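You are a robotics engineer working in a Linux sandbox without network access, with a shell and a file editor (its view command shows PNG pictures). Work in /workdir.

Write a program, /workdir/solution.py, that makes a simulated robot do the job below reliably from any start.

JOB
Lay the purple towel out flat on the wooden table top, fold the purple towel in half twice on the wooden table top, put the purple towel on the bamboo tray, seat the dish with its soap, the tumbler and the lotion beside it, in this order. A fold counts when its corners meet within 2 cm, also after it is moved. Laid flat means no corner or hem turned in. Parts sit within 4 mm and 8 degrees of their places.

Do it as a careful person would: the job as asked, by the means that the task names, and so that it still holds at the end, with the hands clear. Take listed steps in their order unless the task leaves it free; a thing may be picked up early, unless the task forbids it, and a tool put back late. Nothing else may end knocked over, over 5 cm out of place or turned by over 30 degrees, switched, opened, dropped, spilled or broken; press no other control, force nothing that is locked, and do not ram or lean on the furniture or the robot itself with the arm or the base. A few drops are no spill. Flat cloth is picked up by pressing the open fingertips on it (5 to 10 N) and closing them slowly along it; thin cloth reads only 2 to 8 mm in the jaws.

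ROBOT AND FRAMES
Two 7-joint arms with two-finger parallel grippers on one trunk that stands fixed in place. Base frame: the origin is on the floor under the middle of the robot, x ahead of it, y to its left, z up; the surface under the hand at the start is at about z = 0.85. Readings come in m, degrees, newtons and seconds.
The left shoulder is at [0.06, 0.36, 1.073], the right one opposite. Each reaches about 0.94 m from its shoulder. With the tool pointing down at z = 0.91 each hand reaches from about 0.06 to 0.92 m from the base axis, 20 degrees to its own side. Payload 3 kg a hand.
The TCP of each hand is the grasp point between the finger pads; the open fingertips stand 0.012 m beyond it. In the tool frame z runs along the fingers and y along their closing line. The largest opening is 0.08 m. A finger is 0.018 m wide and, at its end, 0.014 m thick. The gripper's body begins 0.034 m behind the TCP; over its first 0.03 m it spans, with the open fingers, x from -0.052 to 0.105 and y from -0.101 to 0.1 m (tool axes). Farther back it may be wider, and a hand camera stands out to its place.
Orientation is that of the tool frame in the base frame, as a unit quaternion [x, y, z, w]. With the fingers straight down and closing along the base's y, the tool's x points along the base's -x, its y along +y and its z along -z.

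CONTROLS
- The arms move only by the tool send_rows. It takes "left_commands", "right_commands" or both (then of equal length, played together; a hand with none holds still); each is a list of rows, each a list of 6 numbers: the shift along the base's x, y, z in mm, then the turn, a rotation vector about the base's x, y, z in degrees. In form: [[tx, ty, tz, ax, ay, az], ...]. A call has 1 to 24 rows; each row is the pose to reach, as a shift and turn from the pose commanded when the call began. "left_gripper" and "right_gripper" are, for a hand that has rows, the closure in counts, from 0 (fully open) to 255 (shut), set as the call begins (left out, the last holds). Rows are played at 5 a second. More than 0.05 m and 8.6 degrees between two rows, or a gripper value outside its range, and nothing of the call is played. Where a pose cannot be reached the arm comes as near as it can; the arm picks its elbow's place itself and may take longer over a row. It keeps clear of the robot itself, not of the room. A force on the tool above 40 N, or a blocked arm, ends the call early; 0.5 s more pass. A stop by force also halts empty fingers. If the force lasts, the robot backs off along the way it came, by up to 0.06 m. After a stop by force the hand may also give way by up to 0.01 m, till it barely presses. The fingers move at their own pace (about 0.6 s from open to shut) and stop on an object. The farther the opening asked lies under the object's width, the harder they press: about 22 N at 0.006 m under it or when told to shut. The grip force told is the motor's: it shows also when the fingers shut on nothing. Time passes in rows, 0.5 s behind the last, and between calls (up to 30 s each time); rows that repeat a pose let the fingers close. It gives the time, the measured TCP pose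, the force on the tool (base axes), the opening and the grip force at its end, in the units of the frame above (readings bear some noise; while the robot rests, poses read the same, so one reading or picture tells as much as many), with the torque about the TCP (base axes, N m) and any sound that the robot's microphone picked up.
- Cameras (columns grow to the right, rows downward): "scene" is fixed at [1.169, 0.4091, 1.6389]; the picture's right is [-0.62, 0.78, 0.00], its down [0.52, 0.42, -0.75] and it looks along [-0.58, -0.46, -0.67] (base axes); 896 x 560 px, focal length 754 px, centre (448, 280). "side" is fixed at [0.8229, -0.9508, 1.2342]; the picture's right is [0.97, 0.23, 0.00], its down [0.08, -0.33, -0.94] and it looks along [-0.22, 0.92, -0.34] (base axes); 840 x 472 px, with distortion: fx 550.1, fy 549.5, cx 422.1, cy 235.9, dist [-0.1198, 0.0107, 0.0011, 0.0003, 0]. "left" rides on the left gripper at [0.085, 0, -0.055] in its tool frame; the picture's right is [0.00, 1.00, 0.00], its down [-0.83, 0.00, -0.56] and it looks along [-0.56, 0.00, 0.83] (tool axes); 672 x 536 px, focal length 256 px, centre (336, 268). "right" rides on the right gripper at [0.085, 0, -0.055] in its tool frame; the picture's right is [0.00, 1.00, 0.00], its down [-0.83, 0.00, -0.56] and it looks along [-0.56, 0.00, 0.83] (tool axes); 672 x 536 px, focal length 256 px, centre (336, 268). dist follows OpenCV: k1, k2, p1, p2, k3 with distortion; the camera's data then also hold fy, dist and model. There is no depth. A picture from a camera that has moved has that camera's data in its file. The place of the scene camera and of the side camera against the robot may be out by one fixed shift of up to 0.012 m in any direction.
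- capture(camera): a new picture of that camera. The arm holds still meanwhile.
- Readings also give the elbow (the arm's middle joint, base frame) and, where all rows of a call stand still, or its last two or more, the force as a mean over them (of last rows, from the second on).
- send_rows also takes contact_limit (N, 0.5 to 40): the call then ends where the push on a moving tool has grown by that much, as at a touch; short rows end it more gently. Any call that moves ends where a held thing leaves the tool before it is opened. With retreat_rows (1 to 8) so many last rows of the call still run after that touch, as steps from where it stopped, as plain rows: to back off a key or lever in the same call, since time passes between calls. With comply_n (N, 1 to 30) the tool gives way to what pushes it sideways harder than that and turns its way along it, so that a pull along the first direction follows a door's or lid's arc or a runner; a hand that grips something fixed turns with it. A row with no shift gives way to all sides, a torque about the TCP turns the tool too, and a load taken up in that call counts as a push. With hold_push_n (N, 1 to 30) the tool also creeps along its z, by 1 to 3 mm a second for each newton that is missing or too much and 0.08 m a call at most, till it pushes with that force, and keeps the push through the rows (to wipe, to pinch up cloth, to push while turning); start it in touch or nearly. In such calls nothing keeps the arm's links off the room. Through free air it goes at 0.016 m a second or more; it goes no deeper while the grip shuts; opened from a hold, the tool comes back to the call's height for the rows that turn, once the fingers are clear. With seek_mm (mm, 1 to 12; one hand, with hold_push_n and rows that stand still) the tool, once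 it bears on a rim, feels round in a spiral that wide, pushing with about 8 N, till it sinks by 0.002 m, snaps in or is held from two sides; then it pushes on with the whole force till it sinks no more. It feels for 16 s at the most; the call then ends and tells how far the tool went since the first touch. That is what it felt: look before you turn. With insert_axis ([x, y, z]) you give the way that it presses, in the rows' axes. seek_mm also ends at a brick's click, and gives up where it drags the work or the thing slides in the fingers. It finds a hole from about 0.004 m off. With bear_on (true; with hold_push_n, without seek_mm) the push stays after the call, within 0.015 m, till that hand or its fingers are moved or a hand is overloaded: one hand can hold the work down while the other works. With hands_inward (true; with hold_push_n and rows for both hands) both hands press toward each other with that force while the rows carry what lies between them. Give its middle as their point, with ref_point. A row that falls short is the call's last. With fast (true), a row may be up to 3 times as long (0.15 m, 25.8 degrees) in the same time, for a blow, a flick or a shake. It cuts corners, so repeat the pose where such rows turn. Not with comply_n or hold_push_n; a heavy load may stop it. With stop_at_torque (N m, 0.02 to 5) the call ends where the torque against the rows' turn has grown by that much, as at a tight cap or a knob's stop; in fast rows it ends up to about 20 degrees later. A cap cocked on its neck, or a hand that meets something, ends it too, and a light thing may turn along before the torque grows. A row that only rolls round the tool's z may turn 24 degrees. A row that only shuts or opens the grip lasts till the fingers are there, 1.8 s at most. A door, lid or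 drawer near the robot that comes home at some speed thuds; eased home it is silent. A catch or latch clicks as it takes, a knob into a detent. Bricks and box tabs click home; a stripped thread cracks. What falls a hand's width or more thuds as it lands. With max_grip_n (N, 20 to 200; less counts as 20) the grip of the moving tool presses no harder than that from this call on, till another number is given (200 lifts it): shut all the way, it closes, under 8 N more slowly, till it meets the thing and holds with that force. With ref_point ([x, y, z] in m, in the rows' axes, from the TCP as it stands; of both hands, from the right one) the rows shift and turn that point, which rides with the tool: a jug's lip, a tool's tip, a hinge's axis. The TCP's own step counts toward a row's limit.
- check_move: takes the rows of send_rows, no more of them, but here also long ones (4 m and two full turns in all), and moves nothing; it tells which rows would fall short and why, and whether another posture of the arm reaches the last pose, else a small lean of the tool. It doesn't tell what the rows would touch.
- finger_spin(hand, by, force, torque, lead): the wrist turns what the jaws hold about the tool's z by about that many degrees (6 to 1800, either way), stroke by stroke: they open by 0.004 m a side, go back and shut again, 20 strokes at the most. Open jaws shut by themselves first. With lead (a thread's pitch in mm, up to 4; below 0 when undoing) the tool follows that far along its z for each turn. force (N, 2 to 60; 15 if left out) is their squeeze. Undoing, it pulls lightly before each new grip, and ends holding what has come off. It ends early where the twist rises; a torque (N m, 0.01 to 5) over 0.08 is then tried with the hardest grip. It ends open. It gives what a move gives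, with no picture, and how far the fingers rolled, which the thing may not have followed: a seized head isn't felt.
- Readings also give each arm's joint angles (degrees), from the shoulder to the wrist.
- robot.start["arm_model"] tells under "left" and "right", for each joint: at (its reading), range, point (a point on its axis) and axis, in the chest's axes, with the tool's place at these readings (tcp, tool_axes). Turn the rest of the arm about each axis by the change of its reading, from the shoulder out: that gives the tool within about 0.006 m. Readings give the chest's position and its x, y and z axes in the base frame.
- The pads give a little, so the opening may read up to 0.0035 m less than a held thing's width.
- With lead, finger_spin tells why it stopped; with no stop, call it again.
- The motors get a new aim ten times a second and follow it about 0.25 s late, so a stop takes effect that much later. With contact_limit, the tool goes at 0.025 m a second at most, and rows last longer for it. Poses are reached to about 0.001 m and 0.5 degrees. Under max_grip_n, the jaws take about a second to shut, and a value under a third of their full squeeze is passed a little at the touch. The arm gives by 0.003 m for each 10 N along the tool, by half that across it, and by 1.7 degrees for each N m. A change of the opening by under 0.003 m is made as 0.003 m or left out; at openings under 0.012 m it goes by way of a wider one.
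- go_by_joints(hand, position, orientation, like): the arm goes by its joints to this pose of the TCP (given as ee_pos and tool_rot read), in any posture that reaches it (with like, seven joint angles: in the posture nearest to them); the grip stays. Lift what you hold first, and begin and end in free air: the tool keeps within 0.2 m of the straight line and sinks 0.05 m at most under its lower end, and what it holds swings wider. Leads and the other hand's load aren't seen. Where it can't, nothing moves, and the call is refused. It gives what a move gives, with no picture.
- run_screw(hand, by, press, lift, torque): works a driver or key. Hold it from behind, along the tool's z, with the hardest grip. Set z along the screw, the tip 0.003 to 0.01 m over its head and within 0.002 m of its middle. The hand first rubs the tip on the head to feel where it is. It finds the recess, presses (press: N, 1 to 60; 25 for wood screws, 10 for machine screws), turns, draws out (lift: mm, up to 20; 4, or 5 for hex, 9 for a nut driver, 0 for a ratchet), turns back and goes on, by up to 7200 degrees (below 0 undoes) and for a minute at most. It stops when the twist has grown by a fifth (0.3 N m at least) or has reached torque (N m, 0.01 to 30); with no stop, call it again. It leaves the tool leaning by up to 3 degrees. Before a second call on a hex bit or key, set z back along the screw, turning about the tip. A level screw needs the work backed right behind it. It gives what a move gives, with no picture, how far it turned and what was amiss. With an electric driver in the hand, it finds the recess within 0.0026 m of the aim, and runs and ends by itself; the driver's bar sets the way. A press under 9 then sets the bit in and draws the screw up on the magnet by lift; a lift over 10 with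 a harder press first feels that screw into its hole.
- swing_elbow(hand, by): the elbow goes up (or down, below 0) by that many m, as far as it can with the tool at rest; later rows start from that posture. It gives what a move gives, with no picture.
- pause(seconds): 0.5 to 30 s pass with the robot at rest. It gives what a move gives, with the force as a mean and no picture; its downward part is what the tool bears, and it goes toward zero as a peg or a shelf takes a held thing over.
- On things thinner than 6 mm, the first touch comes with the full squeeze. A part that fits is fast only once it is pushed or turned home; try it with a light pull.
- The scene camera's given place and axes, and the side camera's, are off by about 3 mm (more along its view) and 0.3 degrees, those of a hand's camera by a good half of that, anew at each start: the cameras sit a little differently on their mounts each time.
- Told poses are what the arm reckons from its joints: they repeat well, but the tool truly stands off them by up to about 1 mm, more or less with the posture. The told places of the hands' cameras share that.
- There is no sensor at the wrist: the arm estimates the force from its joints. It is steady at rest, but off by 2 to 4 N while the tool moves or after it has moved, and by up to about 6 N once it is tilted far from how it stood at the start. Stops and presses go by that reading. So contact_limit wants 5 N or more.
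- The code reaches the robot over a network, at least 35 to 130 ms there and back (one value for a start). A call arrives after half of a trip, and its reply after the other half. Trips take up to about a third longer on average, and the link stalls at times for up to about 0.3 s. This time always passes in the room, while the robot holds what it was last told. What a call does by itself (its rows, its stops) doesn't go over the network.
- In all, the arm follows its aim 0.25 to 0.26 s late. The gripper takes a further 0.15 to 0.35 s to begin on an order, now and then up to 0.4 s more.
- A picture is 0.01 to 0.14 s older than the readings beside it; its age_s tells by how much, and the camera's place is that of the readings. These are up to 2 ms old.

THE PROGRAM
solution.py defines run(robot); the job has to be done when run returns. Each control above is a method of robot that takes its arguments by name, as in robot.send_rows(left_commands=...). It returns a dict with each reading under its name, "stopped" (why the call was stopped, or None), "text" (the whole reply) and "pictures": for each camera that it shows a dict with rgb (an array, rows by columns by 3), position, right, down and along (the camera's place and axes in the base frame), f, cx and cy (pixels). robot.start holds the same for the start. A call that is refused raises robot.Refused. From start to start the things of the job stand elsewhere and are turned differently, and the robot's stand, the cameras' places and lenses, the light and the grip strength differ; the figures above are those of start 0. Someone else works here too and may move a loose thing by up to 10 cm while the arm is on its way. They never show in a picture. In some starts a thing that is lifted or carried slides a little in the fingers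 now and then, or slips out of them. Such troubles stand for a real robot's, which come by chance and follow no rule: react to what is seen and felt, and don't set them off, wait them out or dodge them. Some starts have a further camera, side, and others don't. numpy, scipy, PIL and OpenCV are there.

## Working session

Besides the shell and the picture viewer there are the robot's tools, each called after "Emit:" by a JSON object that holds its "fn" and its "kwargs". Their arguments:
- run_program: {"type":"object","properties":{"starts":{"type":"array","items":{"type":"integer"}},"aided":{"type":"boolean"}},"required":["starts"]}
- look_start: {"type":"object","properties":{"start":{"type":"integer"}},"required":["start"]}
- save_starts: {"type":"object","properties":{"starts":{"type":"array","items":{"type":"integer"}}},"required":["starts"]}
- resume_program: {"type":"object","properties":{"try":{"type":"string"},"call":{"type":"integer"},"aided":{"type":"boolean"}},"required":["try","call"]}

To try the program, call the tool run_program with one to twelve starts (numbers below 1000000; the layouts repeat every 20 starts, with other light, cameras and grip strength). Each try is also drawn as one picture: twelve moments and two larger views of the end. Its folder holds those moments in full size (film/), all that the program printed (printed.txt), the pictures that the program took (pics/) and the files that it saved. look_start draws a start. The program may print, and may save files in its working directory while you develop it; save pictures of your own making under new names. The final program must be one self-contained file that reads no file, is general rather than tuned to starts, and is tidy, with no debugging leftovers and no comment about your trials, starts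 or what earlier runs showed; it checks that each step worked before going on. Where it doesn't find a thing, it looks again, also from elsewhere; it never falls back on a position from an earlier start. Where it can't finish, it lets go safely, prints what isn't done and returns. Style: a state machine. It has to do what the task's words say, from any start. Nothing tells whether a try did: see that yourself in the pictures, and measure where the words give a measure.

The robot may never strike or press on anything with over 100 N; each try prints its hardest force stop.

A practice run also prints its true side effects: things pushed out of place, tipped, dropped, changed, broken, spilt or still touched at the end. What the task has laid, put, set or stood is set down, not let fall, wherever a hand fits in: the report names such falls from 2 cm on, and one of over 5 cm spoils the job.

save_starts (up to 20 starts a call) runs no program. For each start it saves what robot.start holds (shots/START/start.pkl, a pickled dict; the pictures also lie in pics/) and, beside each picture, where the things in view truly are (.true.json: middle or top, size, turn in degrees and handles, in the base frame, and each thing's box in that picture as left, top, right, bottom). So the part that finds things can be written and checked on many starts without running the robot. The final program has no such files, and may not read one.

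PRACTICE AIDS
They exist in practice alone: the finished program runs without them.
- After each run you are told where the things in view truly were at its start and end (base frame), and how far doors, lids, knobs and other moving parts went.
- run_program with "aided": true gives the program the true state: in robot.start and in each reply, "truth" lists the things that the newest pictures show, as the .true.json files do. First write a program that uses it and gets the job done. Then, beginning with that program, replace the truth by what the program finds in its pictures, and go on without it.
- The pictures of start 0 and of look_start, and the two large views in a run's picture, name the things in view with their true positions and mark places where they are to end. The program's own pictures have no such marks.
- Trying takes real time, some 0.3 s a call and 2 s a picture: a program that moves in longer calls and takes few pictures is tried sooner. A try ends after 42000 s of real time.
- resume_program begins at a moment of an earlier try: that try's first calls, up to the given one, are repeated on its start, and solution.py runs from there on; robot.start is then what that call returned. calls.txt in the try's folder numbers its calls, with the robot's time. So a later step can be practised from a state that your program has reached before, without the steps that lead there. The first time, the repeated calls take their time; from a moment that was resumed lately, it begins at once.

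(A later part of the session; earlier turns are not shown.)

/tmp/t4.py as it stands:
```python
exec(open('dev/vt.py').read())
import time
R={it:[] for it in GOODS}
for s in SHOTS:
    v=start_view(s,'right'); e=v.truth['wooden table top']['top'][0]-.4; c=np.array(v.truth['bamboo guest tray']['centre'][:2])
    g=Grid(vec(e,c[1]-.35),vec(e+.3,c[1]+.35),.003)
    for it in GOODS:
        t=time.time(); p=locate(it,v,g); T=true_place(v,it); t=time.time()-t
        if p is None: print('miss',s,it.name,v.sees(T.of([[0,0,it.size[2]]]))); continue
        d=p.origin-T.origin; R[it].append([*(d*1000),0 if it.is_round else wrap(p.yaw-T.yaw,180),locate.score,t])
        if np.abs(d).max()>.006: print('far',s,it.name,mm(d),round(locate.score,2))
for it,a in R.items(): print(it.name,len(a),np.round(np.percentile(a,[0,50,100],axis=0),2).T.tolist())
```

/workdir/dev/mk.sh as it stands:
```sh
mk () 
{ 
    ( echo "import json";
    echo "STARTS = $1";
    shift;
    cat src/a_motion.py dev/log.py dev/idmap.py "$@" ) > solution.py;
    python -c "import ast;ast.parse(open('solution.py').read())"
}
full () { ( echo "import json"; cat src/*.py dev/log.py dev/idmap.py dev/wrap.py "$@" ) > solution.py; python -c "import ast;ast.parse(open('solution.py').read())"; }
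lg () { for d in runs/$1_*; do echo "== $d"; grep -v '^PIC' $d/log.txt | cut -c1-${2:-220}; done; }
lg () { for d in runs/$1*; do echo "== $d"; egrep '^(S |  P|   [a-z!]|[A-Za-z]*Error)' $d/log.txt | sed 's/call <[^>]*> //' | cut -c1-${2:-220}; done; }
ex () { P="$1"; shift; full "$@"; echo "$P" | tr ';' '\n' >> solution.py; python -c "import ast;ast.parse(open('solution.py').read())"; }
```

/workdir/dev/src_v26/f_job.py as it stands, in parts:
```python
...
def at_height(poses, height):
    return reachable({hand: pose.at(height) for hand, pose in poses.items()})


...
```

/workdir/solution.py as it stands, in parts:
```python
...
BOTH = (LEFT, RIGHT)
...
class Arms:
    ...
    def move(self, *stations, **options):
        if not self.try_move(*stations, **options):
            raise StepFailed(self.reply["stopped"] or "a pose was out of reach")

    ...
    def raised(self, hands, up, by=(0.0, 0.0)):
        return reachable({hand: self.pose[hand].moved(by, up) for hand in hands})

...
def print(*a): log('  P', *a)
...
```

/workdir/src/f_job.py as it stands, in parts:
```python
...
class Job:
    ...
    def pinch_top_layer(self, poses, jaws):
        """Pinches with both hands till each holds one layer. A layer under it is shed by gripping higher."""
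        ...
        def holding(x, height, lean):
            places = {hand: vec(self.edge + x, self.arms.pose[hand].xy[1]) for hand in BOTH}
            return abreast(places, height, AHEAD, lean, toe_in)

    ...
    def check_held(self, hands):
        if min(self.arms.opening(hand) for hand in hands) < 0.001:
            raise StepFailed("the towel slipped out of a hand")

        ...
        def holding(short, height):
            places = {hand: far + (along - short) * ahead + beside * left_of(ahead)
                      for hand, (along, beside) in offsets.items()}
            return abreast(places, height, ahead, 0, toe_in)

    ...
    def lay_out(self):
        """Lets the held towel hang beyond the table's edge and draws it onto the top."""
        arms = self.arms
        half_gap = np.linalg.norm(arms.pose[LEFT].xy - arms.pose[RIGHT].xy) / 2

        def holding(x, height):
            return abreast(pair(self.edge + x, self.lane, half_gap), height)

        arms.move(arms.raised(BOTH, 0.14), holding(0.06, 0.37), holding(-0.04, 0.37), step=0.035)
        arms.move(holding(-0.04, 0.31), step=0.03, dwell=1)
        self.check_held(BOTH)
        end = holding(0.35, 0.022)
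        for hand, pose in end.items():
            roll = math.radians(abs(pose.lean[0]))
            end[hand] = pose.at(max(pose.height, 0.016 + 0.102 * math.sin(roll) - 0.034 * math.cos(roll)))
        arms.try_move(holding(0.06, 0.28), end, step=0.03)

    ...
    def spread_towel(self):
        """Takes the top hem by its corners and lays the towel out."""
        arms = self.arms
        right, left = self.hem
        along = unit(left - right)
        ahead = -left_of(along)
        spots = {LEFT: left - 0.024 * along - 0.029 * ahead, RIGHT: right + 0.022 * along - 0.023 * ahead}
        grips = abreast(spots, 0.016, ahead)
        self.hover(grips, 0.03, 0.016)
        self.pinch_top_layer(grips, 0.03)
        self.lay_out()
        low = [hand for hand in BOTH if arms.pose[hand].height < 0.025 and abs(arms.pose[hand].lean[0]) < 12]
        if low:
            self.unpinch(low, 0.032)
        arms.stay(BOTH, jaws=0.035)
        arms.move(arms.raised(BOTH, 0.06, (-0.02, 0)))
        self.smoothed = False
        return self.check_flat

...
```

View /workdir/runs/035_start137/film.png

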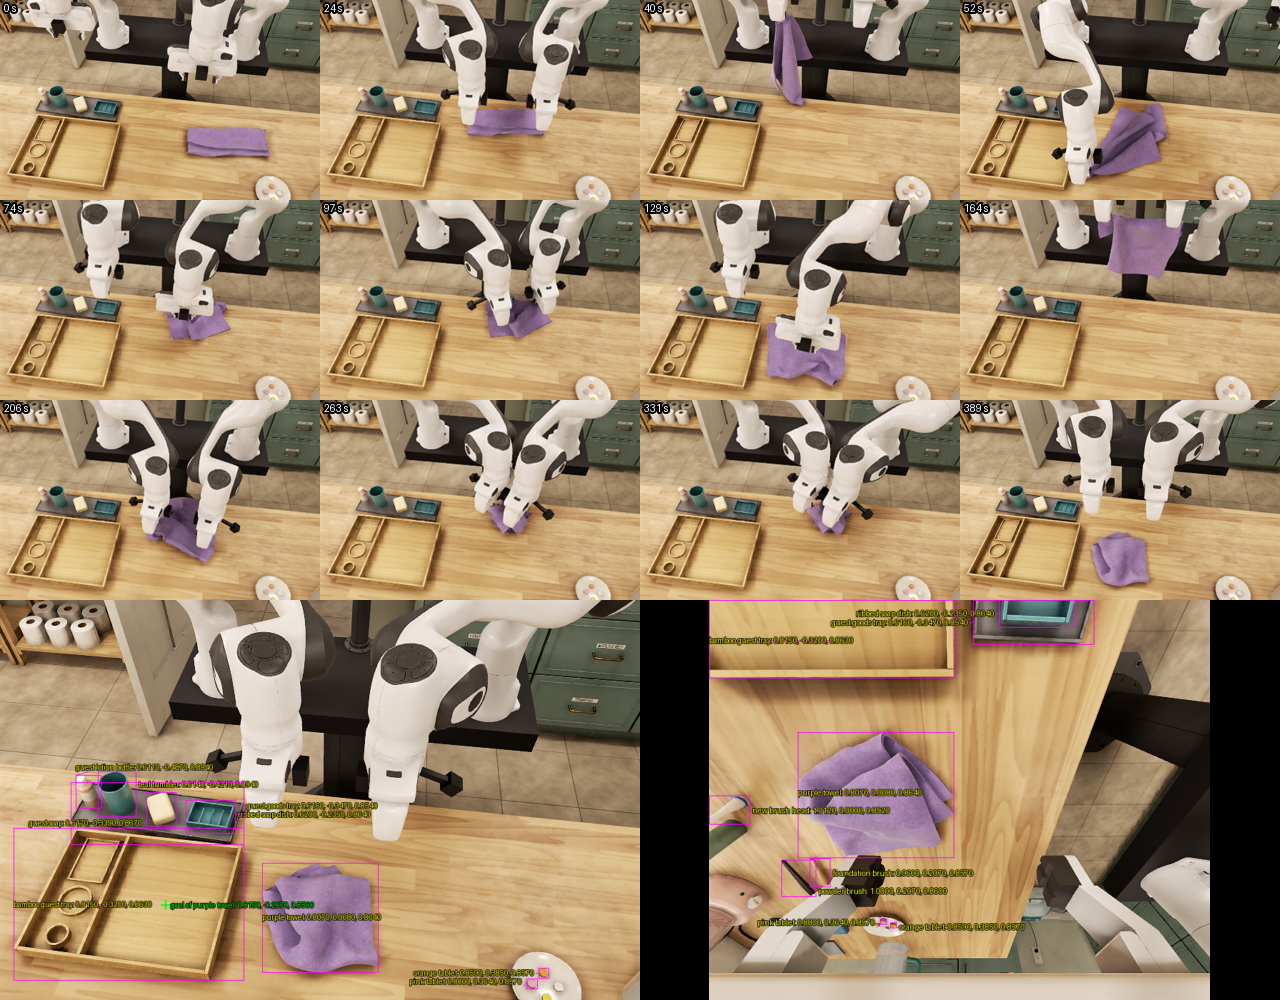

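```bash
cd /workdir && python - <<'E'
p='src/f_job.py'; s=open(p).read()
def rep(a,b):
    global s
    assert s.count(a)==1,(s.count(a),a)
    s=s.replace(a,b)
rep('''        self.pinch_top_layer(grips, 0.03)
        self.lay_out()
''','''        self.pinch_top_layer(grips, 0.03)
        arms.move(arms.raised(BOTH, 0.045), step=0.03)
        self.check_held(BOTH)
        self.lay_out()
''')
rep("arms.move(arms.raised(BOTH, 0.14), holding(0.06, 0.37), holding(-0.04, 0.37), step=0.035)",
    "arms.move(at_height(arms.pose, 0.18), holding(0.06, 0.37), holding(-0.04, 0.37), step=0.035)")
open(p,'w').write(s)
E
source dev/mk.sh; full && python - <<'E'
import ast,builtins
src=open('/workdir/solution.py').read(); t=ast.parse(src)
names={n.id for n in ast.walk(t) if isinstance(n,ast.Name) and isinstance(n.ctx,ast.Load)}
defd={n.id for n in ast.walk(t) if isinstance(n,ast.Name) and isinstance(n.ctx,ast.Store)}|{n.name for n in ast.walk(t) if isinstance(n,(ast.FunctionDef,ast.ClassDef))}|{n.arg for n in ast.walk(t) if isinstance(n,ast.arg)}|{(a.asname or a.name).split('.')[0] for n in ast.walk(t) if isinstance(n,(ast.Import,ast.ImportFrom)) for a in n.names}|{n.name for n in ast.walk(t) if isinstance(n,ast.ExceptHandler)}
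print(names-defd-set(dir(builtins)))
E
```

```text
set()
```

Emit:
{"fn": "run_program", "kwargs": {"starts": [140,141,142,143,144,146,150,152,153,155,157,158], "aided": true}}

```text
start 140: the program ran to its end; ended at 296 s after 187 calls; force stops 0; side effects: none; picture: runs/036_start140/film.png
truly, at the start (base frame, m): purple towel middle [0.654, 0.28, 0.862], its own corners [[0.699, 0.144, 0.853], [0.707, 0.143, 0.871], [0.661, 0.422, 0.877], [0.587, 0.414, 0.853]], 31% lying open; wooden table top top [0.935, -0.3, 0.85], turned -90.0 degrees; bamboo tray top [0.815, -0.317, 0.856], turned -90.0 degrees; ribbed soap dish middle [0.608, -0.259, 0.864], turned 1.0 degrees; guest soap middle [0.611, -0.363, 0.867], turned -54.0 degrees; teal tumbler middle [0.613, -0.445, 0.894], turned -89.0 degrees; guest lotion bottle middle [0.591, -0.506, 0.894], turned -99.0 degrees; guest goods tray middle [0.611, -0.371, 0.854], turned -89.0 degrees; bamboo guest tray middle [0.815, -0.37, 0.863], turned -90.0 degrees
truly, at the end (base frame, m): purple towel middle [0.809, -0.321, 0.868], its own corners [[0.712, -0.384, 0.87], [0.711, -0.374, 0.875], [0.716, -0.382, 0.862], [0.727, -0.39, 0.864]], 28% lying open; wooden table top top [0.935, -0.3, 0.85], turned -90.0 degrees; bamboo tray top [0.815, -0.316, 0.856], turned -90.0 degrees; ribbed soap dish middle [0.746, -0.478, 0.865], turned 90.0 degrees; guest soap middle [0.746, -0.478, 0.877], turned -90.0 degrees; teal tumbler middle [0.834, -0.478, 0.895], turned -89.0 degrees; guest lotion bottle middle [0.903, -0.477, 0.895], turned -102.0 degrees; bamboo guest tray middle [0.815, -0.37, 0.863], turned -90.0 degrees; guest goods tray middle [0.611, -0.371, 0.854], turned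 -89.0 degrees; orange tablet middle [0.859, 0.335, 0.857], turned 90.0 degrees; pink tablet middle [0.88, 0.314, 0.857], turned 90.0 degrees; tablet dish middle [0.88, 0.335, 0.857], turned 90.0 degrees; white tablet middle [0.88, 0.356, 0.857], turned 90.0 degrees; yellow tablet middle [0.901, 0.335, 0.857], turned 90.0 degrees; foundation brush middle [0.96, 0.157, 0.857], turned 87.0 degrees; powder brush middle [1.0, 0.157, 0.86], turned 94.0 degrees
truly, parts that move: nail lamp start button slides from 0 (shut) to 3 (open) mm: -0 at the start, -0 to -0 on the way, -0 at the end; tweezers leg turns from 6 (shut) to 0 (open) degrees: -0 at the start, -0 to -0 on the way, -0 at the end; battery tester button slides from 0 (shut) to 3 (open) mm: -0 at the start, -0 to -0 on the way, -0 at the end; toothbrush button slides from 0 (shut) to 3 (open) mm: -0 at the start, -0 to -0 on the way, -0 at the end

start 141: the program ran to its end; ended at 254 s after 175 calls; force stops 0; side effects: none; picture: runs/036_start141/film.png
truly, at the start (base frame, m): purple towel middle [0.501, 0.351, 0.862], its own corners [[0.514, 0.209, 0.853], [0.521, 0.206, 0.871], [0.54, 0.489, 0.878], [0.466, 0.497, 0.853]], 31% lying open; wooden table top top [0.835, -0.15, 0.85], turned -90.0 degrees; bamboo tray top [0.715, -0.166, 0.856], turned -90.0 degrees; ribbed soap dish middle [0.516, -0.126, 0.864], turned -2.0 degrees; guest soap middle [0.513, -0.23, 0.867], turned -57.0 degrees; teal tumbler middle [0.51, -0.312, 0.894], turned -92.0 degrees; guest lotion bottle middle [0.508, -0.378, 0.894], turned -92.0 degrees; bamboo guest tray middle [0.715, -0.22, 0.863], turned -90.0 degrees; guest goods tray middle [0.512, -0.238, 0.854], turned -92.0 degrees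; orange tablet middle [0.759, 0.485, 0.857], turned 90.0 degrees; pink tablet middle [0.78, 0.464, 0.857], turned 90.0 degrees; tablet dish middle [0.78, 0.485, 0.857], turned 90.0 degrees; foundation brush middle [0.86, 0.307, 0.857], turned 87.0 degrees; white tablet middle [0.78, 0.506, 0.857], turned 90.0 degrees; yellow tablet middle [0.801, 0.485, 0.857], turned 90.0 degrees; powder brush middle [0.9, 0.307, 0.86], turned 94.0 degrees
truly, at the end (base frame, m): purple towel middle [0.708, -0.166, 0.868], its own corners [[0.614, -0.236, 0.87], [0.616, -0.223, 0.877], [0.617, -0.23, 0.86], [0.622, -0.235, 0.864]], 27% lying open; wooden table top top [0.835, -0.15, 0.85], turned -90.0 degrees; bamboo tray top [0.715, -0.166, 0.856], turned -90.0 degrees; ribbed soap dish middle [0.647, -0.328, 0.865], turned -90.0 degrees; guest soap middle [0.647, -0.329, 0.877], turned -90.0 degrees; teal tumbler middle [0.735, -0.327, 0.895], turned -93.0 degrees; guest lotion bottle middle [0.802, -0.328, 0.895], turned -93.0 degrees; bamboo guest tray middle [0.715, -0.22, 0.863], turned -90.0 degrees; guest goods tray middle [0.512, -0.238, 0.854], turned -92.0 degrees; orange tablet middle [0.759, 0.485, 0.857], turned 90.0 degrees; pink tablet middle [0.78, 0.464, 0.857], turned 90.0 degrees; tablet dish middle [0.78, 0.485, 0.857], turned 90.0 degrees; white tablet middle [0.78, 0.506, 0.857], turned 90.0 degrees; yellow tablet middle [0.801, 0.485, 0.857], turned 90.0 degrees; foundation brush middle [0.86, 0.307, 0.857], turned 87.0 degrees; nail lamp start button middle [1.017, -0.401, 0.958], slid to -0.0 (shut 0.0, open 0.003)
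truly, parts that move: nail lamp start button slides from 0 (shut) to 3 (open) mm: -0 at the start, -0 to -0 on the way, -0 at the end; tweezers leg turns from 6 (shut) to 0 (open) degrees: -0 at the start, -0 to -0 on the way, -0 at the end; battery tester button slides from 0 (shut) to 3 (open) mm: -0 at the start, -0 to -0 on the way, -0 at the end; toothbrush button slides from 0 (shut) to 3 (open) mm: -0 at the start, -0 to -0 on the way, -0 at the end

start 142: the program ran to its end; ended at 249 s after 154 calls; force stops 0; side effects: guest tray on the floor; guest dish on the floor; guest towel on the floor; picture: runs/036_start142/film.png
truly, at the start (base frame, m): purple towel middle [0.507, 0.228, 0.862], its own corners [[0.495, 0.086, 0.853], [0.501, 0.082, 0.871], [0.569, 0.357, 0.877], [0.498, 0.378, 0.853]], 31% lying open; wooden table top top [0.785, -0.3, 0.85], turned -90.0 degrees; bamboo tray top [0.665, -0.316, 0.856], turned -90.0 degrees; ribbed soap dish middle [0.46, -0.247, 0.864], turned 1.0 degrees; guest soap middle [0.462, -0.351, 0.867], turned -54.0 degrees; teal tumbler middle [0.447, -0.441, 0.894], turned 179.0 degrees; guest lotion bottle middle [0.465, -0.499, 0.894], turned -89.0 degrees; worn brush head middle [0.898, 0.0, 1.043], turned -90.0 degrees; guest goods tray middle [0.462, -0.359, 0.854], turned -89.0 degrees; toothbrush button middle [0.885, 0.0, 0.95], slid to -0.0 (shut 0.0, open 0.003); foundation brush middle [0.81, 0.157, 0.857], turned 87.0 degrees; electric toothbrush middle [0.9, 0.0, 0.925], turned -90.0 degrees; new brush head middle [0.862, -0.05, 0.892], turned 90.0 degrees; bamboo guest tray middle [0.665, -0.37, 0.863], turned -90.0 degrees; powder brush middle [0.85, 0.157,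 0.86], turned 94.0 degrees; pink tablet middle [0.73, 0.314, 0.857], turned 90.0 degrees
truly, at the end (base frame, m): purple towel middle [0.391, -0.178, 0.037], its own corners [[0.314, -0.292, 0.024], [0.33, -0.071, 0.082], [0.52, -0.122, 0.003], [0.444, -0.176, 0.003]], 39% lying open; wooden table top top [0.785, -0.3, 0.85], turned -90.0 degrees; ribbed soap dish middle [0.187, -0.278, 0.009], turned -167.0 degrees; guest soap middle [0.462, -0.352, 0.867], turned -54.0 degrees; teal tumbler middle [0.444, -0.441, 0.894], turned -176.0 degrees; guest lotion bottle middle [0.465, -0.499, 0.894], turned -89.0 degrees; tablet dish middle [0.73, 0.335, 0.857], turned 90.0 degrees; foundation brush middle [0.81, 0.157, 0.857], turned 87.0 degrees; guest goods tray middle [0.462, -0.359, 0.854], turned -89.0 degrees; powder brush middle [0.85, 0.157, 0.86], turned 94.0 degrees; water jug middle [0.717, 0.5, 0.915], turned -180.0 degrees; tweezers leg middle [0.727, -0.763, 0.858], turned to -0.0 degrees (shut 6.0, open 0.0); tweezers middle [0.733, -0.765, 0.858], turned -88.0 degrees; pocket comb middle [0.766, -0.785, 0.856], turned -92.0 degrees; nail lamp start button middle [0.967, -0.551, 0.958], slid to -0.0 (shut 0.0, open 0.003); steel tool tray middle [0.77, -0.805, 0.858], turned -90.0 degrees
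truly, parts that move: toothbrush button slides from 0 (shut) to 3 (open) mm: -0 at the start, -0 to -0 on the way, -0 at the end; nail lamp start button slides from 0 (shut) to 3 (open) mm: -0 at the start, -0 to -0 on the way, -0 at the end; battery tester button slides from 0 (shut) to 3 (open) mm: -0 at the start, -0 to -0 on the way, -0 at the end; tweezers leg turns from 6 (shut) to 0 (open) degrees: -0 at the start, -0 to -0 on the way, -0 at the end

start 143: the program ran to its end; ended at 265 s after 171 calls; force stops 0; side effects: none; picture: runs/036_start143/film.png
truly, at the start (base frame, m): purple towel middle [0.565, 0.33, 0.862], its own corners [[0.61, 0.194, 0.853], [0.617, 0.193, 0.871], [0.572, 0.472, 0.877], [0.498, 0.464, 0.853]], 31% lying open; wooden table top top [0.835, -0.2, 0.85], turned -90.0 degrees; bamboo tray top [0.715, -0.217, 0.856], turned -90.0 degrees; ribbed soap dish middle [0.519, -0.174, 0.864], turned -2.0 degrees; guest soap middle [0.515, -0.278, 0.867], turned -57.0 degrees; teal tumbler middle [0.512, -0.36, 0.894], turned -92.0 degrees; guest lotion bottle middle [0.51, -0.426, 0.894], turned -92.0 degrees; guest goods tray middle [0.515, -0.286, 0.854], turned -92.0 degrees; bamboo guest tray middle [0.715, -0.27, 0.863], turned -90.0 degrees; worn brush head middle [0.948, 0.1, 1.043], turned -90.0 degrees; toothbrush button middle [0.935, 0.1, 0.95], slid to -0.0 (shut 0.0, open 0.003); foundation brush middle [0.86, 0.257, 0.857], turned 87.0 degrees; new brush head middle [0.912, 0.05, 0.892], turned 90.0 degrees; pink tablet middle [0.78, 0.414, 0.857], turned 90.0 degrees; orange tablet middle [0.759, 0.435, 0.857], turned 90.0 degrees
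truly, at the end (base frame, m): purple towel middle [0.722, -0.22, 0.869], its own corners [[0.626, -0.285, 0.87], [0.627, -0.273, 0.877], [0.627, -0.282, 0.862], [0.638, -0.287, 0.864]], 27% lying open; wooden table top top [0.835, -0.2, 0.85], turned -90.0 degrees; bamboo tray top [0.715, -0.216, 0.856], turned -90.0 degrees; ribbed soap dish middle [0.646, -0.378, 0.865], turned -90.0 degrees; guest soap middle [0.645, -0.377, 0.877], turned -90.0 degrees; teal tumbler middle [0.734, -0.377, 0.895], turned -92.0 degrees; guest lotion bottle middle [0.803, -0.378, 0.895], turned -92.0 degrees; bamboo guest tray middle [0.715, -0.27, 0.863], turned -90.0 degrees; guest goods tray middle [0.515, -0.286, 0.854], turned -92.0 degrees; orange tablet middle [0.759, 0.435, 0.857], turned 90.0 degrees; pink tablet middle [0.78, 0.414, 0.857], turned 90.0 degrees; tablet dish middle [0.78, 0.435, 0.857], turned 90.0 degrees; white tablet middle [0.78, 0.456, 0.857], turned 90.0 degrees; yellow tablet middle [0.801, 0.435, 0.857], turned 90.0 degrees; foundation brush middle [0.86, 0.257, 0.857], turned 87.0 degrees; nail lamp start button middle [1.017, -0.451, 0.958], slid to -0.0 (shut 0.0, open 0.003)
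truly, parts that move: toothbrush button slides from 0 (shut) to 3 (open) mm: -0 at the start, -0 to -0 on the way, -0 at the end; tweezers leg turns from 6 (shut) to 0 (open) degrees: -0 at the start, -0 to -0 on the way, -0 at the end; battery tester button slides from 0 (shut) to 3 (open) mm: -0 at the start, -0 to -0 on the way, -0 at the end; nail lamp start button slides from 0 (shut) to 3 (open) mm: -0 at the start, -0 to -0 on the way, -0 at the end

start 144: the program ran to its end; ended at 293 s after 191 calls; force stops 0; side effects: none; picture: runs/036_start144/film.png
truly, at the start (base frame, m): purple towel middle [0.613, 0.349, 0.862], its own corners [[0.59, 0.208, 0.853], [0.595, 0.204, 0.871], [0.686, 0.472, 0.877], [0.617, 0.499, 0.853]], 31% lying open; wooden table top top [0.885, -0.15, 0.85], turned -90.0 degrees; bamboo tray top [0.765, -0.167, 0.856], turned -90.0 degrees; ribbed soap dish middle [0.556, -0.119, 0.864], turned -3.0 degrees; guest soap middle [0.551, -0.222, 0.867], turned -58.0 degrees; teal tumbler middle [0.546, -0.304, 0.894], turned -93.0 degrees; guest lotion bottle middle [0.543, -0.37, 0.894], turned -93.0 degrees; guest goods tray middle [0.55, -0.23, 0.854], turned -93.0 degrees; orange tablet middle [0.809, 0.485, 0.857], turned 90.0 degrees; pink tablet middle [0.83, 0.464, 0.857], turned 90.0 degrees; bamboo guest tray middle [0.765, -0.22, 0.863], turned -90.0 degrees; tablet dish middle [0.83, 0.485, 0.857], turned 90.0 degrees; foundation brush middle [0.91, 0.307, 0.857], turned 87.0 degrees; white tablet middle [0.83, 0.506, 0.857], turned 90.0 degrees; yellow tablet middle [0.851, 0.485, 0.857], turned 90.0 degrees; powder brush middle [0.95, 0.307, 0.86], turned 94.0 degrees
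truly, at the end (base frame, m): purple towel middle [0.758, -0.168, 0.868], its own corners [[0.666, -0.238, 0.871], [0.667, -0.225, 0.878], [0.665, -0.231, 0.861], [0.671, -0.235, 0.865]], 28% lying open; wooden table top top [0.885, -0.15, 0.85], turned -90.0 degrees; bamboo tray top [0.765, -0.166, 0.856], turned -90.0 degrees; ribbed soap dish middle [0.696, -0.328, 0.865], turned -90.0 degrees; guest soap middle [0.697, -0.328, 0.877], turned -90.0 degrees; teal tumbler middle [0.784, -0.328, 0.895], turned -93.0 degrees; guest lotion bottle middle [0.853, -0.328, 0.895], turned -93.0 degrees; bamboo guest tray middle [0.765, -0.22, 0.863], turned -90.0 degrees; guest goods tray middle [0.55, -0.23, 0.854], turned -93.0 degrees; orange tablet middle [0.809, 0.485, 0.857], turned 90.0 degrees; pink tablet middle [0.83, 0.464, 0.857], turned 90.0 degrees; tablet dish middle [0.83, 0.485, 0.857], turned 90.0 degrees; white tablet middle [0.83, 0.506, 0.857], turned 90.0 degrees; yellow tablet middle [0.851, 0.485, 0.857], turned 90.0 degrees; foundation brush middle [0.91, 0.307, 0.857], turned 87.0 degrees; nail lamp start button middle [1.067, -0.401, 0.958], slid to -0.0 (shut 0.0, open 0.003)
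truly, parts that move: nail lamp start button slides from 0 (shut) to 3 (open) mm: -0 at the start, -0 to -0 on the way, -0 at the end; tweezers leg turns from 6 (shut) to 0 (open) degrees: -0 at the start, -0 to -0 on the way, -0 at the end; battery tester button slides from 0 (shut) to 3 (open) mm: -0 at the start, -0 to -0 on the way, -0 at the end; toothbrush button slides from 0 (shut) to 3 (open) mm: -0 at the start, -0 to -0 on the way, -0 at the end

start 146: the program ran to its end; ended at 299 s after 207 calls; force stops 0; side effects: none; picture: runs/036_start146/film.png
truly, at the start (base frame, m): purple towel middle [0.517, 0.452, 0.862], its own corners [[0.513, 0.309, 0.853], [0.519, 0.306, 0.871], [0.573, 0.584, 0.878], [0.5, 0.601, 0.853]], 30% lying open; wooden table top top [0.785, -0.15, 0.85], turned -90.0 degrees; bamboo tray top [0.665, -0.167, 0.856], turned -90.0 degrees; ribbed soap dish middle [0.47, -0.107, 0.864], turned -5.0 degrees; guest soap middle [0.462, -0.211, 0.867], turned -60.0 degrees; teal tumbler middle [0.455, -0.293, 0.894], turned -95.0 degrees; guest lotion bottle middle [0.45, -0.358, 0.894], turned -95.0 degrees; guest goods tray middle [0.461, -0.219, 0.854], turned -95.0 degrees; bamboo guest tray middle [0.665, -0.22, 0.863], turned -90.0 degrees; worn brush head middle [0.898, 0.15, 1.043], turned -90.0 degrees; toothbrush button middle [0.885, 0.15, 0.95], slid to -0.0 (shut 0.0, open 0.003); foundation brush middle [0.81, 0.307, 0.857], turned 87.0 degrees; pink tablet middle [0.73, 0.464, 0.857], turned 90.0 degrees; orange tablet middle [0.709, 0.485, 0.857], turned 90.0 degrees
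truly, at the end (base frame, m): purple towel middle [0.656, -0.165, 0.868], its own corners [[0.563, -0.234, 0.871], [0.563, -0.22, 0.879], [0.561, -0.226, 0.862], [0.566, -0.23, 0.865]], 28% lying open; wooden table top top [0.785, -0.15, 0.85], turned -90.0 degrees; bamboo tray top [0.665, -0.167, 0.856], turned -90.0 degrees; ribbed soap dish middle [0.596, -0.329, 0.865], turned -90.0 degrees; guest soap middle [0.596, -0.329, 0.877], turned -90.0 degrees; teal tumbler middle [0.683, -0.328, 0.895], turned -95.0 degrees; guest lotion bottle middle [0.752, -0.328, 0.895], turned -95.0 degrees; bamboo guest tray middle [0.665, -0.22, 0.863], turned -90.0 degrees; orange tablet middle [0.709, 0.485, 0.857], turned 90.0 degrees; pink tablet middle [0.73, 0.464, 0.857], turned 90.0 degrees; tablet dish middle [0.73, 0.485, 0.857], turned 90.0 degrees; white tablet middle [0.73, 0.506, 0.857], turned 90.0 degrees; yellow tablet middle [0.751, 0.485, 0.857], turned 90.0 degrees; guest goods tray middle [0.461, -0.219, 0.854], turned -95.0 degrees; foundation brush middle [0.81, 0.307, 0.857], turned 87.0 degrees; powder brush middle [0.85, 0.307, 0.86], turned 94.0 degrees
truly, parts that move: toothbrush button slides from 0 (shut) to 3 (open) mm: -0 at the start, -0 to -0 on the way, -0 at the end; tweezers leg turns from 6 (shut) to 0 (open) degrees: -0 at the start, -0 to -0 on the way, -0 at the end; battery tester button slides from 0 (shut) to 3 (open) mm: -0 at the start, -0 to -0 on the way, -0 at the end

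start 150: the program ran to its end; ended at 274 s after 190 calls; force stops 0; side effects: none; picture: runs/036_start150/film.png
truly, at the start (base frame, m): purple towel middle [0.566, 0.369, 0.862], its own corners [[0.611, 0.233, 0.853], [0.618, 0.232, 0.871], [0.573, 0.511, 0.878], [0.499, 0.503, 0.853]], 31% lying open; wooden table top top [0.835, -0.2, 0.85], turned -90.0 degrees; bamboo tray top [0.715, -0.217, 0.856], turned -90.0 degrees; ribbed soap dish middle [0.512, -0.154, 0.864], turned -3.0 degrees; guest soap middle [0.506, -0.257, 0.867], turned -58.0 degrees; teal tumbler middle [0.501, -0.339, 0.894], turned -93.0 degrees; guest lotion bottle middle [0.497, -0.405, 0.894], turned -93.0 degrees; guest goods tray middle [0.505, -0.265, 0.854], turned -93.0 degrees; bamboo guest tray middle [0.715, -0.27, 0.863], turned -90.0 degrees; worn brush head middle [0.948, 0.1, 1.043], turned -90.0 degrees; orange tablet middle [0.759, 0.435, 0.857], turned 90.0 degrees; pink tablet middle [0.78, 0.414, 0.857], turned 90.0 degrees
truly, at the end (base frame, m): purple towel middle [0.715, -0.221, 0.868], its own corners [[0.626, -0.286, 0.872], [0.62, -0.27, 0.877], [0.618, -0.283, 0.863], [0.625, -0.286, 0.866]], 28% lying open; wooden table top top [0.835, -0.2, 0.85], turned -90.0 degrees; bamboo tray top [0.715, -0.217, 0.856], turned -90.0 degrees; ribbed soap dish middle [0.647, -0.378, 0.865], turned -90.0 degrees; guest soap middle [0.646, -0.38, 0.877], turned -90.0 degrees; teal tumbler middle [0.734, -0.379, 0.895], turned -93.0 degrees; guest lotion bottle middle [0.803, -0.377, 0.895], turned -93.0 degrees; bamboo guest tray middle [0.715, -0.27, 0.863], turned -90.0 degrees; guest goods tray middle [0.505, -0.265, 0.854],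 turned -93.0 degrees; orange tablet middle [0.759, 0.435, 0.857], turned 90.0 degrees; pink tablet middle [0.78, 0.414, 0.857], turned 90.0 degrees; tablet dish middle [0.78, 0.435, 0.857], turned 90.0 degrees; white tablet middle [0.78, 0.456, 0.857], turned 90.0 degrees; yellow tablet middle [0.801, 0.435, 0.857], turned 90.0 degrees; foundation brush middle [0.86, 0.257, 0.857], turned 87.0 degrees; nail lamp start button middle [1.017, -0.451, 0.958], slid to -0.0 (shut 0.0, open 0.003)
truly, parts that move: tweezers leg turns from 6 (shut) to 0 (open) degrees: -0 at the start, -0 to -0 on the way, -0 at the end; battery tester button slides from 0 (shut) to 3 (open) mm: -0 at the start, -0 to -0 on the way, -0 at the end; toothbrush button slides from 0 (shut) to 3 (open) mm: -0 at the start, -0 to -0 on the way, -0 at the end; nail lamp start button slides from 0 (shut) to 3 (open) mm: -0 at the start, -0 to -0 on the way, -0 at the end

start 152: the program ran to its end; ended at 248 s after 189 calls; force stops 0; side effects: none; picture: runs/036_start152/film.png
truly, at the start (base frame, m): purple towel middle [0.683, 0.444, 0.862], its own corners [[0.679, 0.301, 0.853], [0.686, 0.298, 0.871], [0.738, 0.576, 0.878], [0.665, 0.593, 0.853]], 31% lying open; wooden table top top [0.935, -0.1, 0.85], turned -90.0 degrees; bamboo tray top [0.815, -0.116, 0.856], turned -90.0 degrees; ribbed soap dish middle [0.617, -0.063, 0.864], turned -3.0 degrees; guest soap middle [0.611, -0.167, 0.867], turned -58.0 degrees; teal tumbler middle [0.607, -0.249, 0.894], turned -93.0 degrees; guest lotion bottle middle [0.603, -0.315, 0.894], turned -93.0 degrees; guest goods tray middle [0.611, -0.175, 0.854], turned -93.0 degrees; bamboo guest tray middle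 [0.815, -0.17, 0.863], turned -90.0 degrees
truly, at the end (base frame, m): purple towel middle [0.796, 0.16, 0.858], its own corners [[0.756, -0.002, 0.853], [0.592, 0.221, 0.853], [0.846, 0.372, 0.853], [0.821, 0.051, 0.874]], 72% lying open; wooden table top top [0.935, -0.1, 0.85], turned -90.0 degrees; bamboo tray top [0.815, -0.116, 0.856], turned -90.0 degrees; ribbed soap dish middle [0.617, -0.063, 0.864], turned -3.0 degrees; guest soap middle [0.611, -0.167, 0.867], turned -58.0 degrees; teal tumbler middle [0.607, -0.249, 0.894], turned -93.0 degrees; guest lotion bottle middle [0.603, -0.315, 0.894], turned -93.0 degrees; guest goods tray middle [0.611, -0.175, 0.854], turned -93.0 degrees; bamboo guest tray middle [0.815, -0.17, 0.863], turned -90.0 degrees; foundation brush middle [0.96, 0.357, 0.857], turned 87.0 degrees; toothbrush button middle [1.035, 0.2, 0.95], slid to -0.0 (shut 0.0, open 0.003); new brush head middle [1.012, 0.15, 0.892], turned 90.0 degrees; worn brush head middle [1.048, 0.2, 1.043], turned -90.0 degrees; pink tablet middle [0.88, 0.514, 0.857], turned 90.0 degrees; orange tablet middle [0.859, 0.535, 0.857], turned 90.0 degrees; powder brush middle [1.0, 0.357, 0.86], turned 94.0 degrees
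truly, parts that move: nail lamp start button slides from 0 (shut) to 3 (open) mm: -0 at the start, -0 to -0 on the way, -0 at the end; tweezers leg turns from 6 (shut) to 0 (open) degrees: -0 at the start, -0 to -0 on the way, -0 at the end; battery tester button slides from 0 (shut) to 3 (open) mm: -0 at the start, -0 to -0 on the way, -0 at the end; toothbrush button slides from 0 (shut) to 3 (open) mm: -0 at the start, -0 to -0 on the way, -0 at the end

start 153: the program ran to its end; ended at 279 s after 186 calls; force stops 0; side effects: none; picture: runs/036_start153/film.png
truly, at the start (base frame, m): purple towel middle [0.53, 0.363, 0.862], its own corners [[0.511, 0.222, 0.853], [0.517, 0.218, 0.871], [0.599, 0.489, 0.877], [0.529, 0.513, 0.853]], 31% lying open; wooden table top top [0.785, -0.2, 0.85], turned -90.0 degrees; bamboo tray top [0.665, -0.216, 0.856], turned -90.0 degrees; ribbed soap dish middle [0.443, -0.162, 0.864], turned 2.0 degrees; guest soap middle [0.44, -0.243, 0.867], turned 98.0 degrees; teal tumbler middle [0.449, -0.348, 0.894], turned -88.0 degrees; guest lotion bottle middle [0.444, -0.42, 0.894], turned -165.0 degrees; bamboo guest tray middle [0.665, -0.27, 0.863], turned -90.0 degrees; guest goods tray middle [0.447, -0.274, 0.854], turned -88.0 degrees; worn brush head middle [0.898, 0.1, 1.043], turned -90.0 degrees; toothbrush button middle [0.885, 0.1, 0.95], slid to -0.0 (shut 0.0, open 0.003); foundation brush middle [0.81, 0.257, 0.857], turned 87.0 degrees; powder brush middle [0.85, 0.257, 0.86], turned 94.0 degrees; pink tablet middle [0.73, 0.414, 0.857], turned 90.0 degrees; electric toothbrush middle [0.9, 0.1, 0.925], turned -90.0 degrees; orange tablet middle [0.709, 0.435, 0.857], turned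 90.0 degrees
truly, at the end (base frame, m): purple towel middle [0.667, -0.213, 0.868], its own corners [[0.578, -0.287, 0.871], [0.577, -0.274, 0.882], [0.575, -0.276, 0.862], [0.583, -0.283, 0.864]], 27% lying open; wooden table top top [0.785, -0.2, 0.85], turned -90.0 degrees; bamboo tray top [0.665, -0.216, 0.856], turned -90.0 degrees; ribbed soap dish middle [0.597, -0.379, 0.865], turned 90.0 degrees; guest soap middle [0.598, -0.378, 0.877], turned 90.0 degrees; teal tumbler middle [0.685, -0.377, 0.895], turned -88.0 degrees; guest lotion bottle middle [0.754, -0.378, 0.895], turned -164.0 degrees; bamboo guest tray middle [0.665, -0.27, 0.863], turned -90.0 degrees; orange tablet middle [0.709, 0.435, 0.857], turned 90.0 degrees; pink tablet middle [0.73, 0.414, 0.857], turned 90.0 degrees; tablet dish middle [0.73, 0.435, 0.857], turned 90.0 degrees; white tablet middle [0.73, 0.456, 0.857], turned 90.0 degrees; yellow tablet middle [0.751, 0.435, 0.857], turned 90.0 degrees; guest goods tray middle [0.447, -0.274, 0.854], turned -88.0 degrees; foundation brush middle [0.81, 0.257, 0.857], turned 87.0 degrees; powder brush middle [0.85, 0.257, 0.86], turned 94.0 degrees
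truly, parts that move: toothbrush button slides from 0 (shut) to 3 (open) mm: -0 at the start, -0 to -0 on the way, -0 at the end; nail lamp start button slides from 0 (shut) to 3 (open) mm: -0 at the start, -0 to -0 on the way, -0 at the end; tweezers leg turns from 6 (shut) to 0 (open) degrees: -0 at the start, -0 to -0 on the way, -0 at the end; battery tester button slides from 0 (shut) to 3 (open) mm: -0 at the start, -0 to -0 on the way, -0 at the end

start 155: the program ran to its end; ended at 255 s after 178 calls; force stops 0; side effects: none; picture: runs/036_start155/film.png
truly, at the start (base frame, m): purple towel middle [0.568, 0.354, 0.862], its own corners [[0.584, 0.212, 0.853], [0.591, 0.209, 0.871], [0.604, 0.492, 0.878], [0.53, 0.499, 0.853]], 31% lying open; wooden table top top [0.835, -0.15, 0.85], turned -90.0 degrees; bamboo tray top [0.715, -0.166, 0.856], turned -90.0 degrees; ribbed soap dish middle [0.516, -0.114, 0.864], turned -1.0 degrees; guest soap middle [0.514, -0.218, 0.867], turned -56.0 degrees; teal tumbler middle [0.513, -0.3, 0.894], turned -91.0 degrees; guest lotion bottle middle [0.513, -0.366, 0.894], turned -91.0 degrees; guest goods tray middle [0.514, -0.226, 0.854], turned -91.0 degrees; bamboo guest tray middle [0.715, -0.22, 0.863], turned -90.0 degrees; worn brush head middle [0.948, 0.15, 1.043], turned -90.0 degrees
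truly, at the end (base frame, m): purple towel middle [0.705, -0.167, 0.868], its own corners [[0.614, -0.239, 0.87], [0.615, -0.227, 0.878], [0.613, -0.23, 0.861], [0.619, -0.235, 0.864]], 27% lying open; wooden table top top [0.835, -0.15, 0.85], turned -90.0 degrees; bamboo tray top [0.715, -0.166, 0.856], turned -90.0 degrees; ribbed soap dish middle [0.647, -0.328, 0.865], turned -90.0 degrees; guest soap middle [0.648, -0.329, 0.877], turned -90.0 degrees; teal tumbler middle [0.734, -0.326, 0.895], turned -91.0 degrees; guest lotion bottle middle [0.802, -0.328, 0.895], turned -90.0 degrees; bamboo guest tray middle [0.715, -0.22, 0.863], turned -90.0 degrees; guest goods tray middle [0.514, -0.226, 0.854], turned -91.0 degrees; orange tablet middle [0.759, 0.485, 0.857], turned 90.0 degrees; pink tablet middle [0.78, 0.464, 0.857], turned 90.0 degrees; tablet dish middle [0.78, 0.485, 0.857], turned 90.0 degrees; white tablet middle [0.78, 0.506, 0.857], turned 90.0 degrees; yellow tablet middle [0.801, 0.485, 0.857], turned 90.0 degrees; foundation brush middle [0.86, 0.307, 0.857], turned 87.0 degrees; nail lamp start button middle [1.017, -0.401, 0.958], slid to -0.0 (shut 0.0, open 0.003)
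truly, parts that move: nail lamp start button slides from 0 (shut) to 3 (open) mm: -0 at the start, -0 to -0 on the way, -0 at the end; tweezers leg turns from 6 (shut) to 0 (open) degrees: -0 at the start, -0 to -0 on the way, -0 at the end; battery tester button slides from 0 (shut) to 3 (open) mm: -0 at the start, -0 to -0 on the way, -0 at the end; toothbrush button slides from 0 (shut) to 3 (open) mm: -0 at the start, -0 to -0 on the way, -0 at the end

start 157: the program ran to its end; ended at 258 s after 174 calls; force stops 0; side effects: none; picture: runs/036_start157/film.png
truly, at the start (base frame, m): purple towel middle [0.706, 0.242, 0.862], its own corners [[0.727, 0.101, 0.853], [0.734, 0.098, 0.871], [0.737, 0.382, 0.878], [0.663, 0.386, 0.853]], 31% lying open; wooden table top top [0.935, -0.25, 0.85], turned -90.0 degrees; bamboo tray top [0.815, -0.266, 0.856], turned -90.0 degrees; ribbed soap dish middle [0.62, -0.235, 0.864], turned -2.0 degrees; guest soap middle [0.617, -0.339, 0.867], turned -57.0 degrees; teal tumbler middle [0.614, -0.421, 0.894], turned -92.0 degrees; guest lotion bottle middle [0.611, -0.487, 0.894], turned -92.0 degrees; guest goods tray middle [0.616, -0.347, 0.854], turned -92.0 degrees; bamboo guest tray middle [0.815, -0.32, 0.863], turned -90.0 degrees; orange tablet middle [0.859, 0.385, 0.857], turned 90.0 degrees; pink tablet middle [0.88, 0.364, 0.857], turned 90.0 degrees
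truly, at the end (base frame, m): purple towel middle [0.808, -0.269, 0.868], its own corners [[0.719, -0.339, 0.871], [0.717, -0.325, 0.878], [0.713, -0.332, 0.861], [0.719, -0.333, 0.866]], 28% lying open; wooden table top top [0.935, -0.25, 0.85], turned -90.0 degrees; bamboo tray top [0.815, -0.266, 0.856], turned -90.0 degrees; ribbed soap dish middle [0.747, -0.428, 0.865], turned -90.0 degrees; guest soap middle [0.747, -0.428, 0.877], turned -90.0 degrees; teal tumbler middle [0.834, -0.427, 0.895], turned -92.0 degrees; guest lotion bottle middle [0.902, -0.428, 0.895], turned -92.0 degrees; bamboo guest tray middle [0.815, -0.32, 0.863], turned -90.0 degrees; guest goods tray middle [0.616, -0.347, 0.854], turned -92.0 degrees; orange tablet middle [0.859, 0.385, 0.857], turned 90.0 degrees; pink tablet middle [0.88, 0.364, 0.857], turned 90.0 degrees; tablet dish middle [0.88, 0.385, 0.857], turned 90.0 degrees; white tablet middle [0.88, 0.406, 0.857], turned 90.0 degrees; yellow tablet middle [0.901, 0.385, 0.857], turned 90.0 degrees; foundation brush middle [0.96, 0.207, 0.857], turned 87.0 degrees; powder brush middle [1.0, 0.207, 0.86], turned 94.0 degrees
truly, parts that move: nail lamp start button slides from 0 (shut) to 3 (open) mm: -0 at the start, -0 to -0 on the way, -0 at the end; tweezers leg turns from 6 (shut) to 0 (open) degrees: -0 at the start, -0 to -0 on the way, -0 at the end; battery tester button slides from 0 (shut) to 3 (open) mm: -0 at the start, -0 to -0 on the way, -0 at the end; toothbrush button slides from 0 (shut) to 3 (open) mm: -0 at the start, -0 to -0 on the way, -0 at the end

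start 158: the program ran to its end; ended at 265 s after 179 calls; force stops 0; side effects: none; picture: runs/036_start158/film.png
truly, at the start (base frame, m): purple towel middle [0.548, 0.47, 0.862], its own corners [[0.604, 0.338, 0.853], [0.611, 0.338, 0.871], [0.543, 0.613, 0.877], [0.471, 0.598, 0.853]], 31% lying open; wooden table top top [0.785, -0.1, 0.85], turned -90.0 degrees; bamboo tray top [0.665, -0.116, 0.856], turned -90.0 degrees; ribbed soap dish middle [0.459, -0.057, 0.864], turned -4.0 degrees; guest soap middle [0.453, -0.16, 0.867], turned -59.0 degrees; teal tumbler middle [0.447, -0.242, 0.894], turned -94.0 degrees; guest lotion bottle middle [0.443, -0.308, 0.894], turned -94.0 degrees; guest goods tray middle [0.452, -0.168, 0.854], turned -94.0 degrees; bamboo guest tray middle [0.665, -0.17, 0.863], turned -90.0 degrees
truly, at the end (base frame, m): purple towel middle [0.659, -0.117, 0.868], its own corners [[0.568, -0.184, 0.871], [0.567, -0.173, 0.878], [0.563, -0.18, 0.865], [0.575, -0.188, 0.864]], 29% lying open; wooden table top top [0.785, -0.1, 0.85], turned -90.0 degrees; bamboo tray top [0.665, -0.116, 0.856], turned -90.0 degrees; ribbed soap dish middle [0.597, -0.278, 0.865], turned -90.0 degrees; guest soap middle [0.597, -0.278, 0.877], turned -90.0 degrees; teal tumbler middle [0.684, -0.278, 0.895], turned -94.0 degrees; guest lotion bottle middle [0.753, -0.277, 0.895], turned -94.0 degrees; bamboo guest tray middle [0.665, -0.17, 0.863], turned -90.0 degrees; pink tablet middle [0.73, 0.514, 0.857], turned 90.0 degrees; tablet dish middle [0.73, 0.535, 0.857], turned 90.0 degrees; white tablet middle [0.73, 0.556, 0.857], turned 90.0 degrees; yellow tablet middle [0.751, 0.535, 0.857], turned 90.0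 degrees; guest goods tray middle [0.452, -0.168, 0.854], turned -94.0 degrees; foundation brush middle [0.81, 0.357, 0.857], turned 87.0 degrees; powder brush middle [0.85, 0.357, 0.86], turned 94.0 degrees; water jug middle [0.717, 0.7, 0.915], turned -180.0 degrees
truly, parts that move: nail lamp start button slides from 0 (shut) to 3 (open) mm: -0 at the start, -0 to -0 on the way, -0 at the end; tweezers leg turns from 6 (shut) to 0 (open) degrees: -0 at the start, -0 to -0 on the way, -0 at the end; toothbrush button slides from 0 (shut) to 3 (open) mm: -0 at the start, -0 to -0 on the way, -0 at the end; battery tester button slides from 0 (shut) to 3 (open) mm: -0 at the start, -0 to -0 on the way, -0 at the end
```

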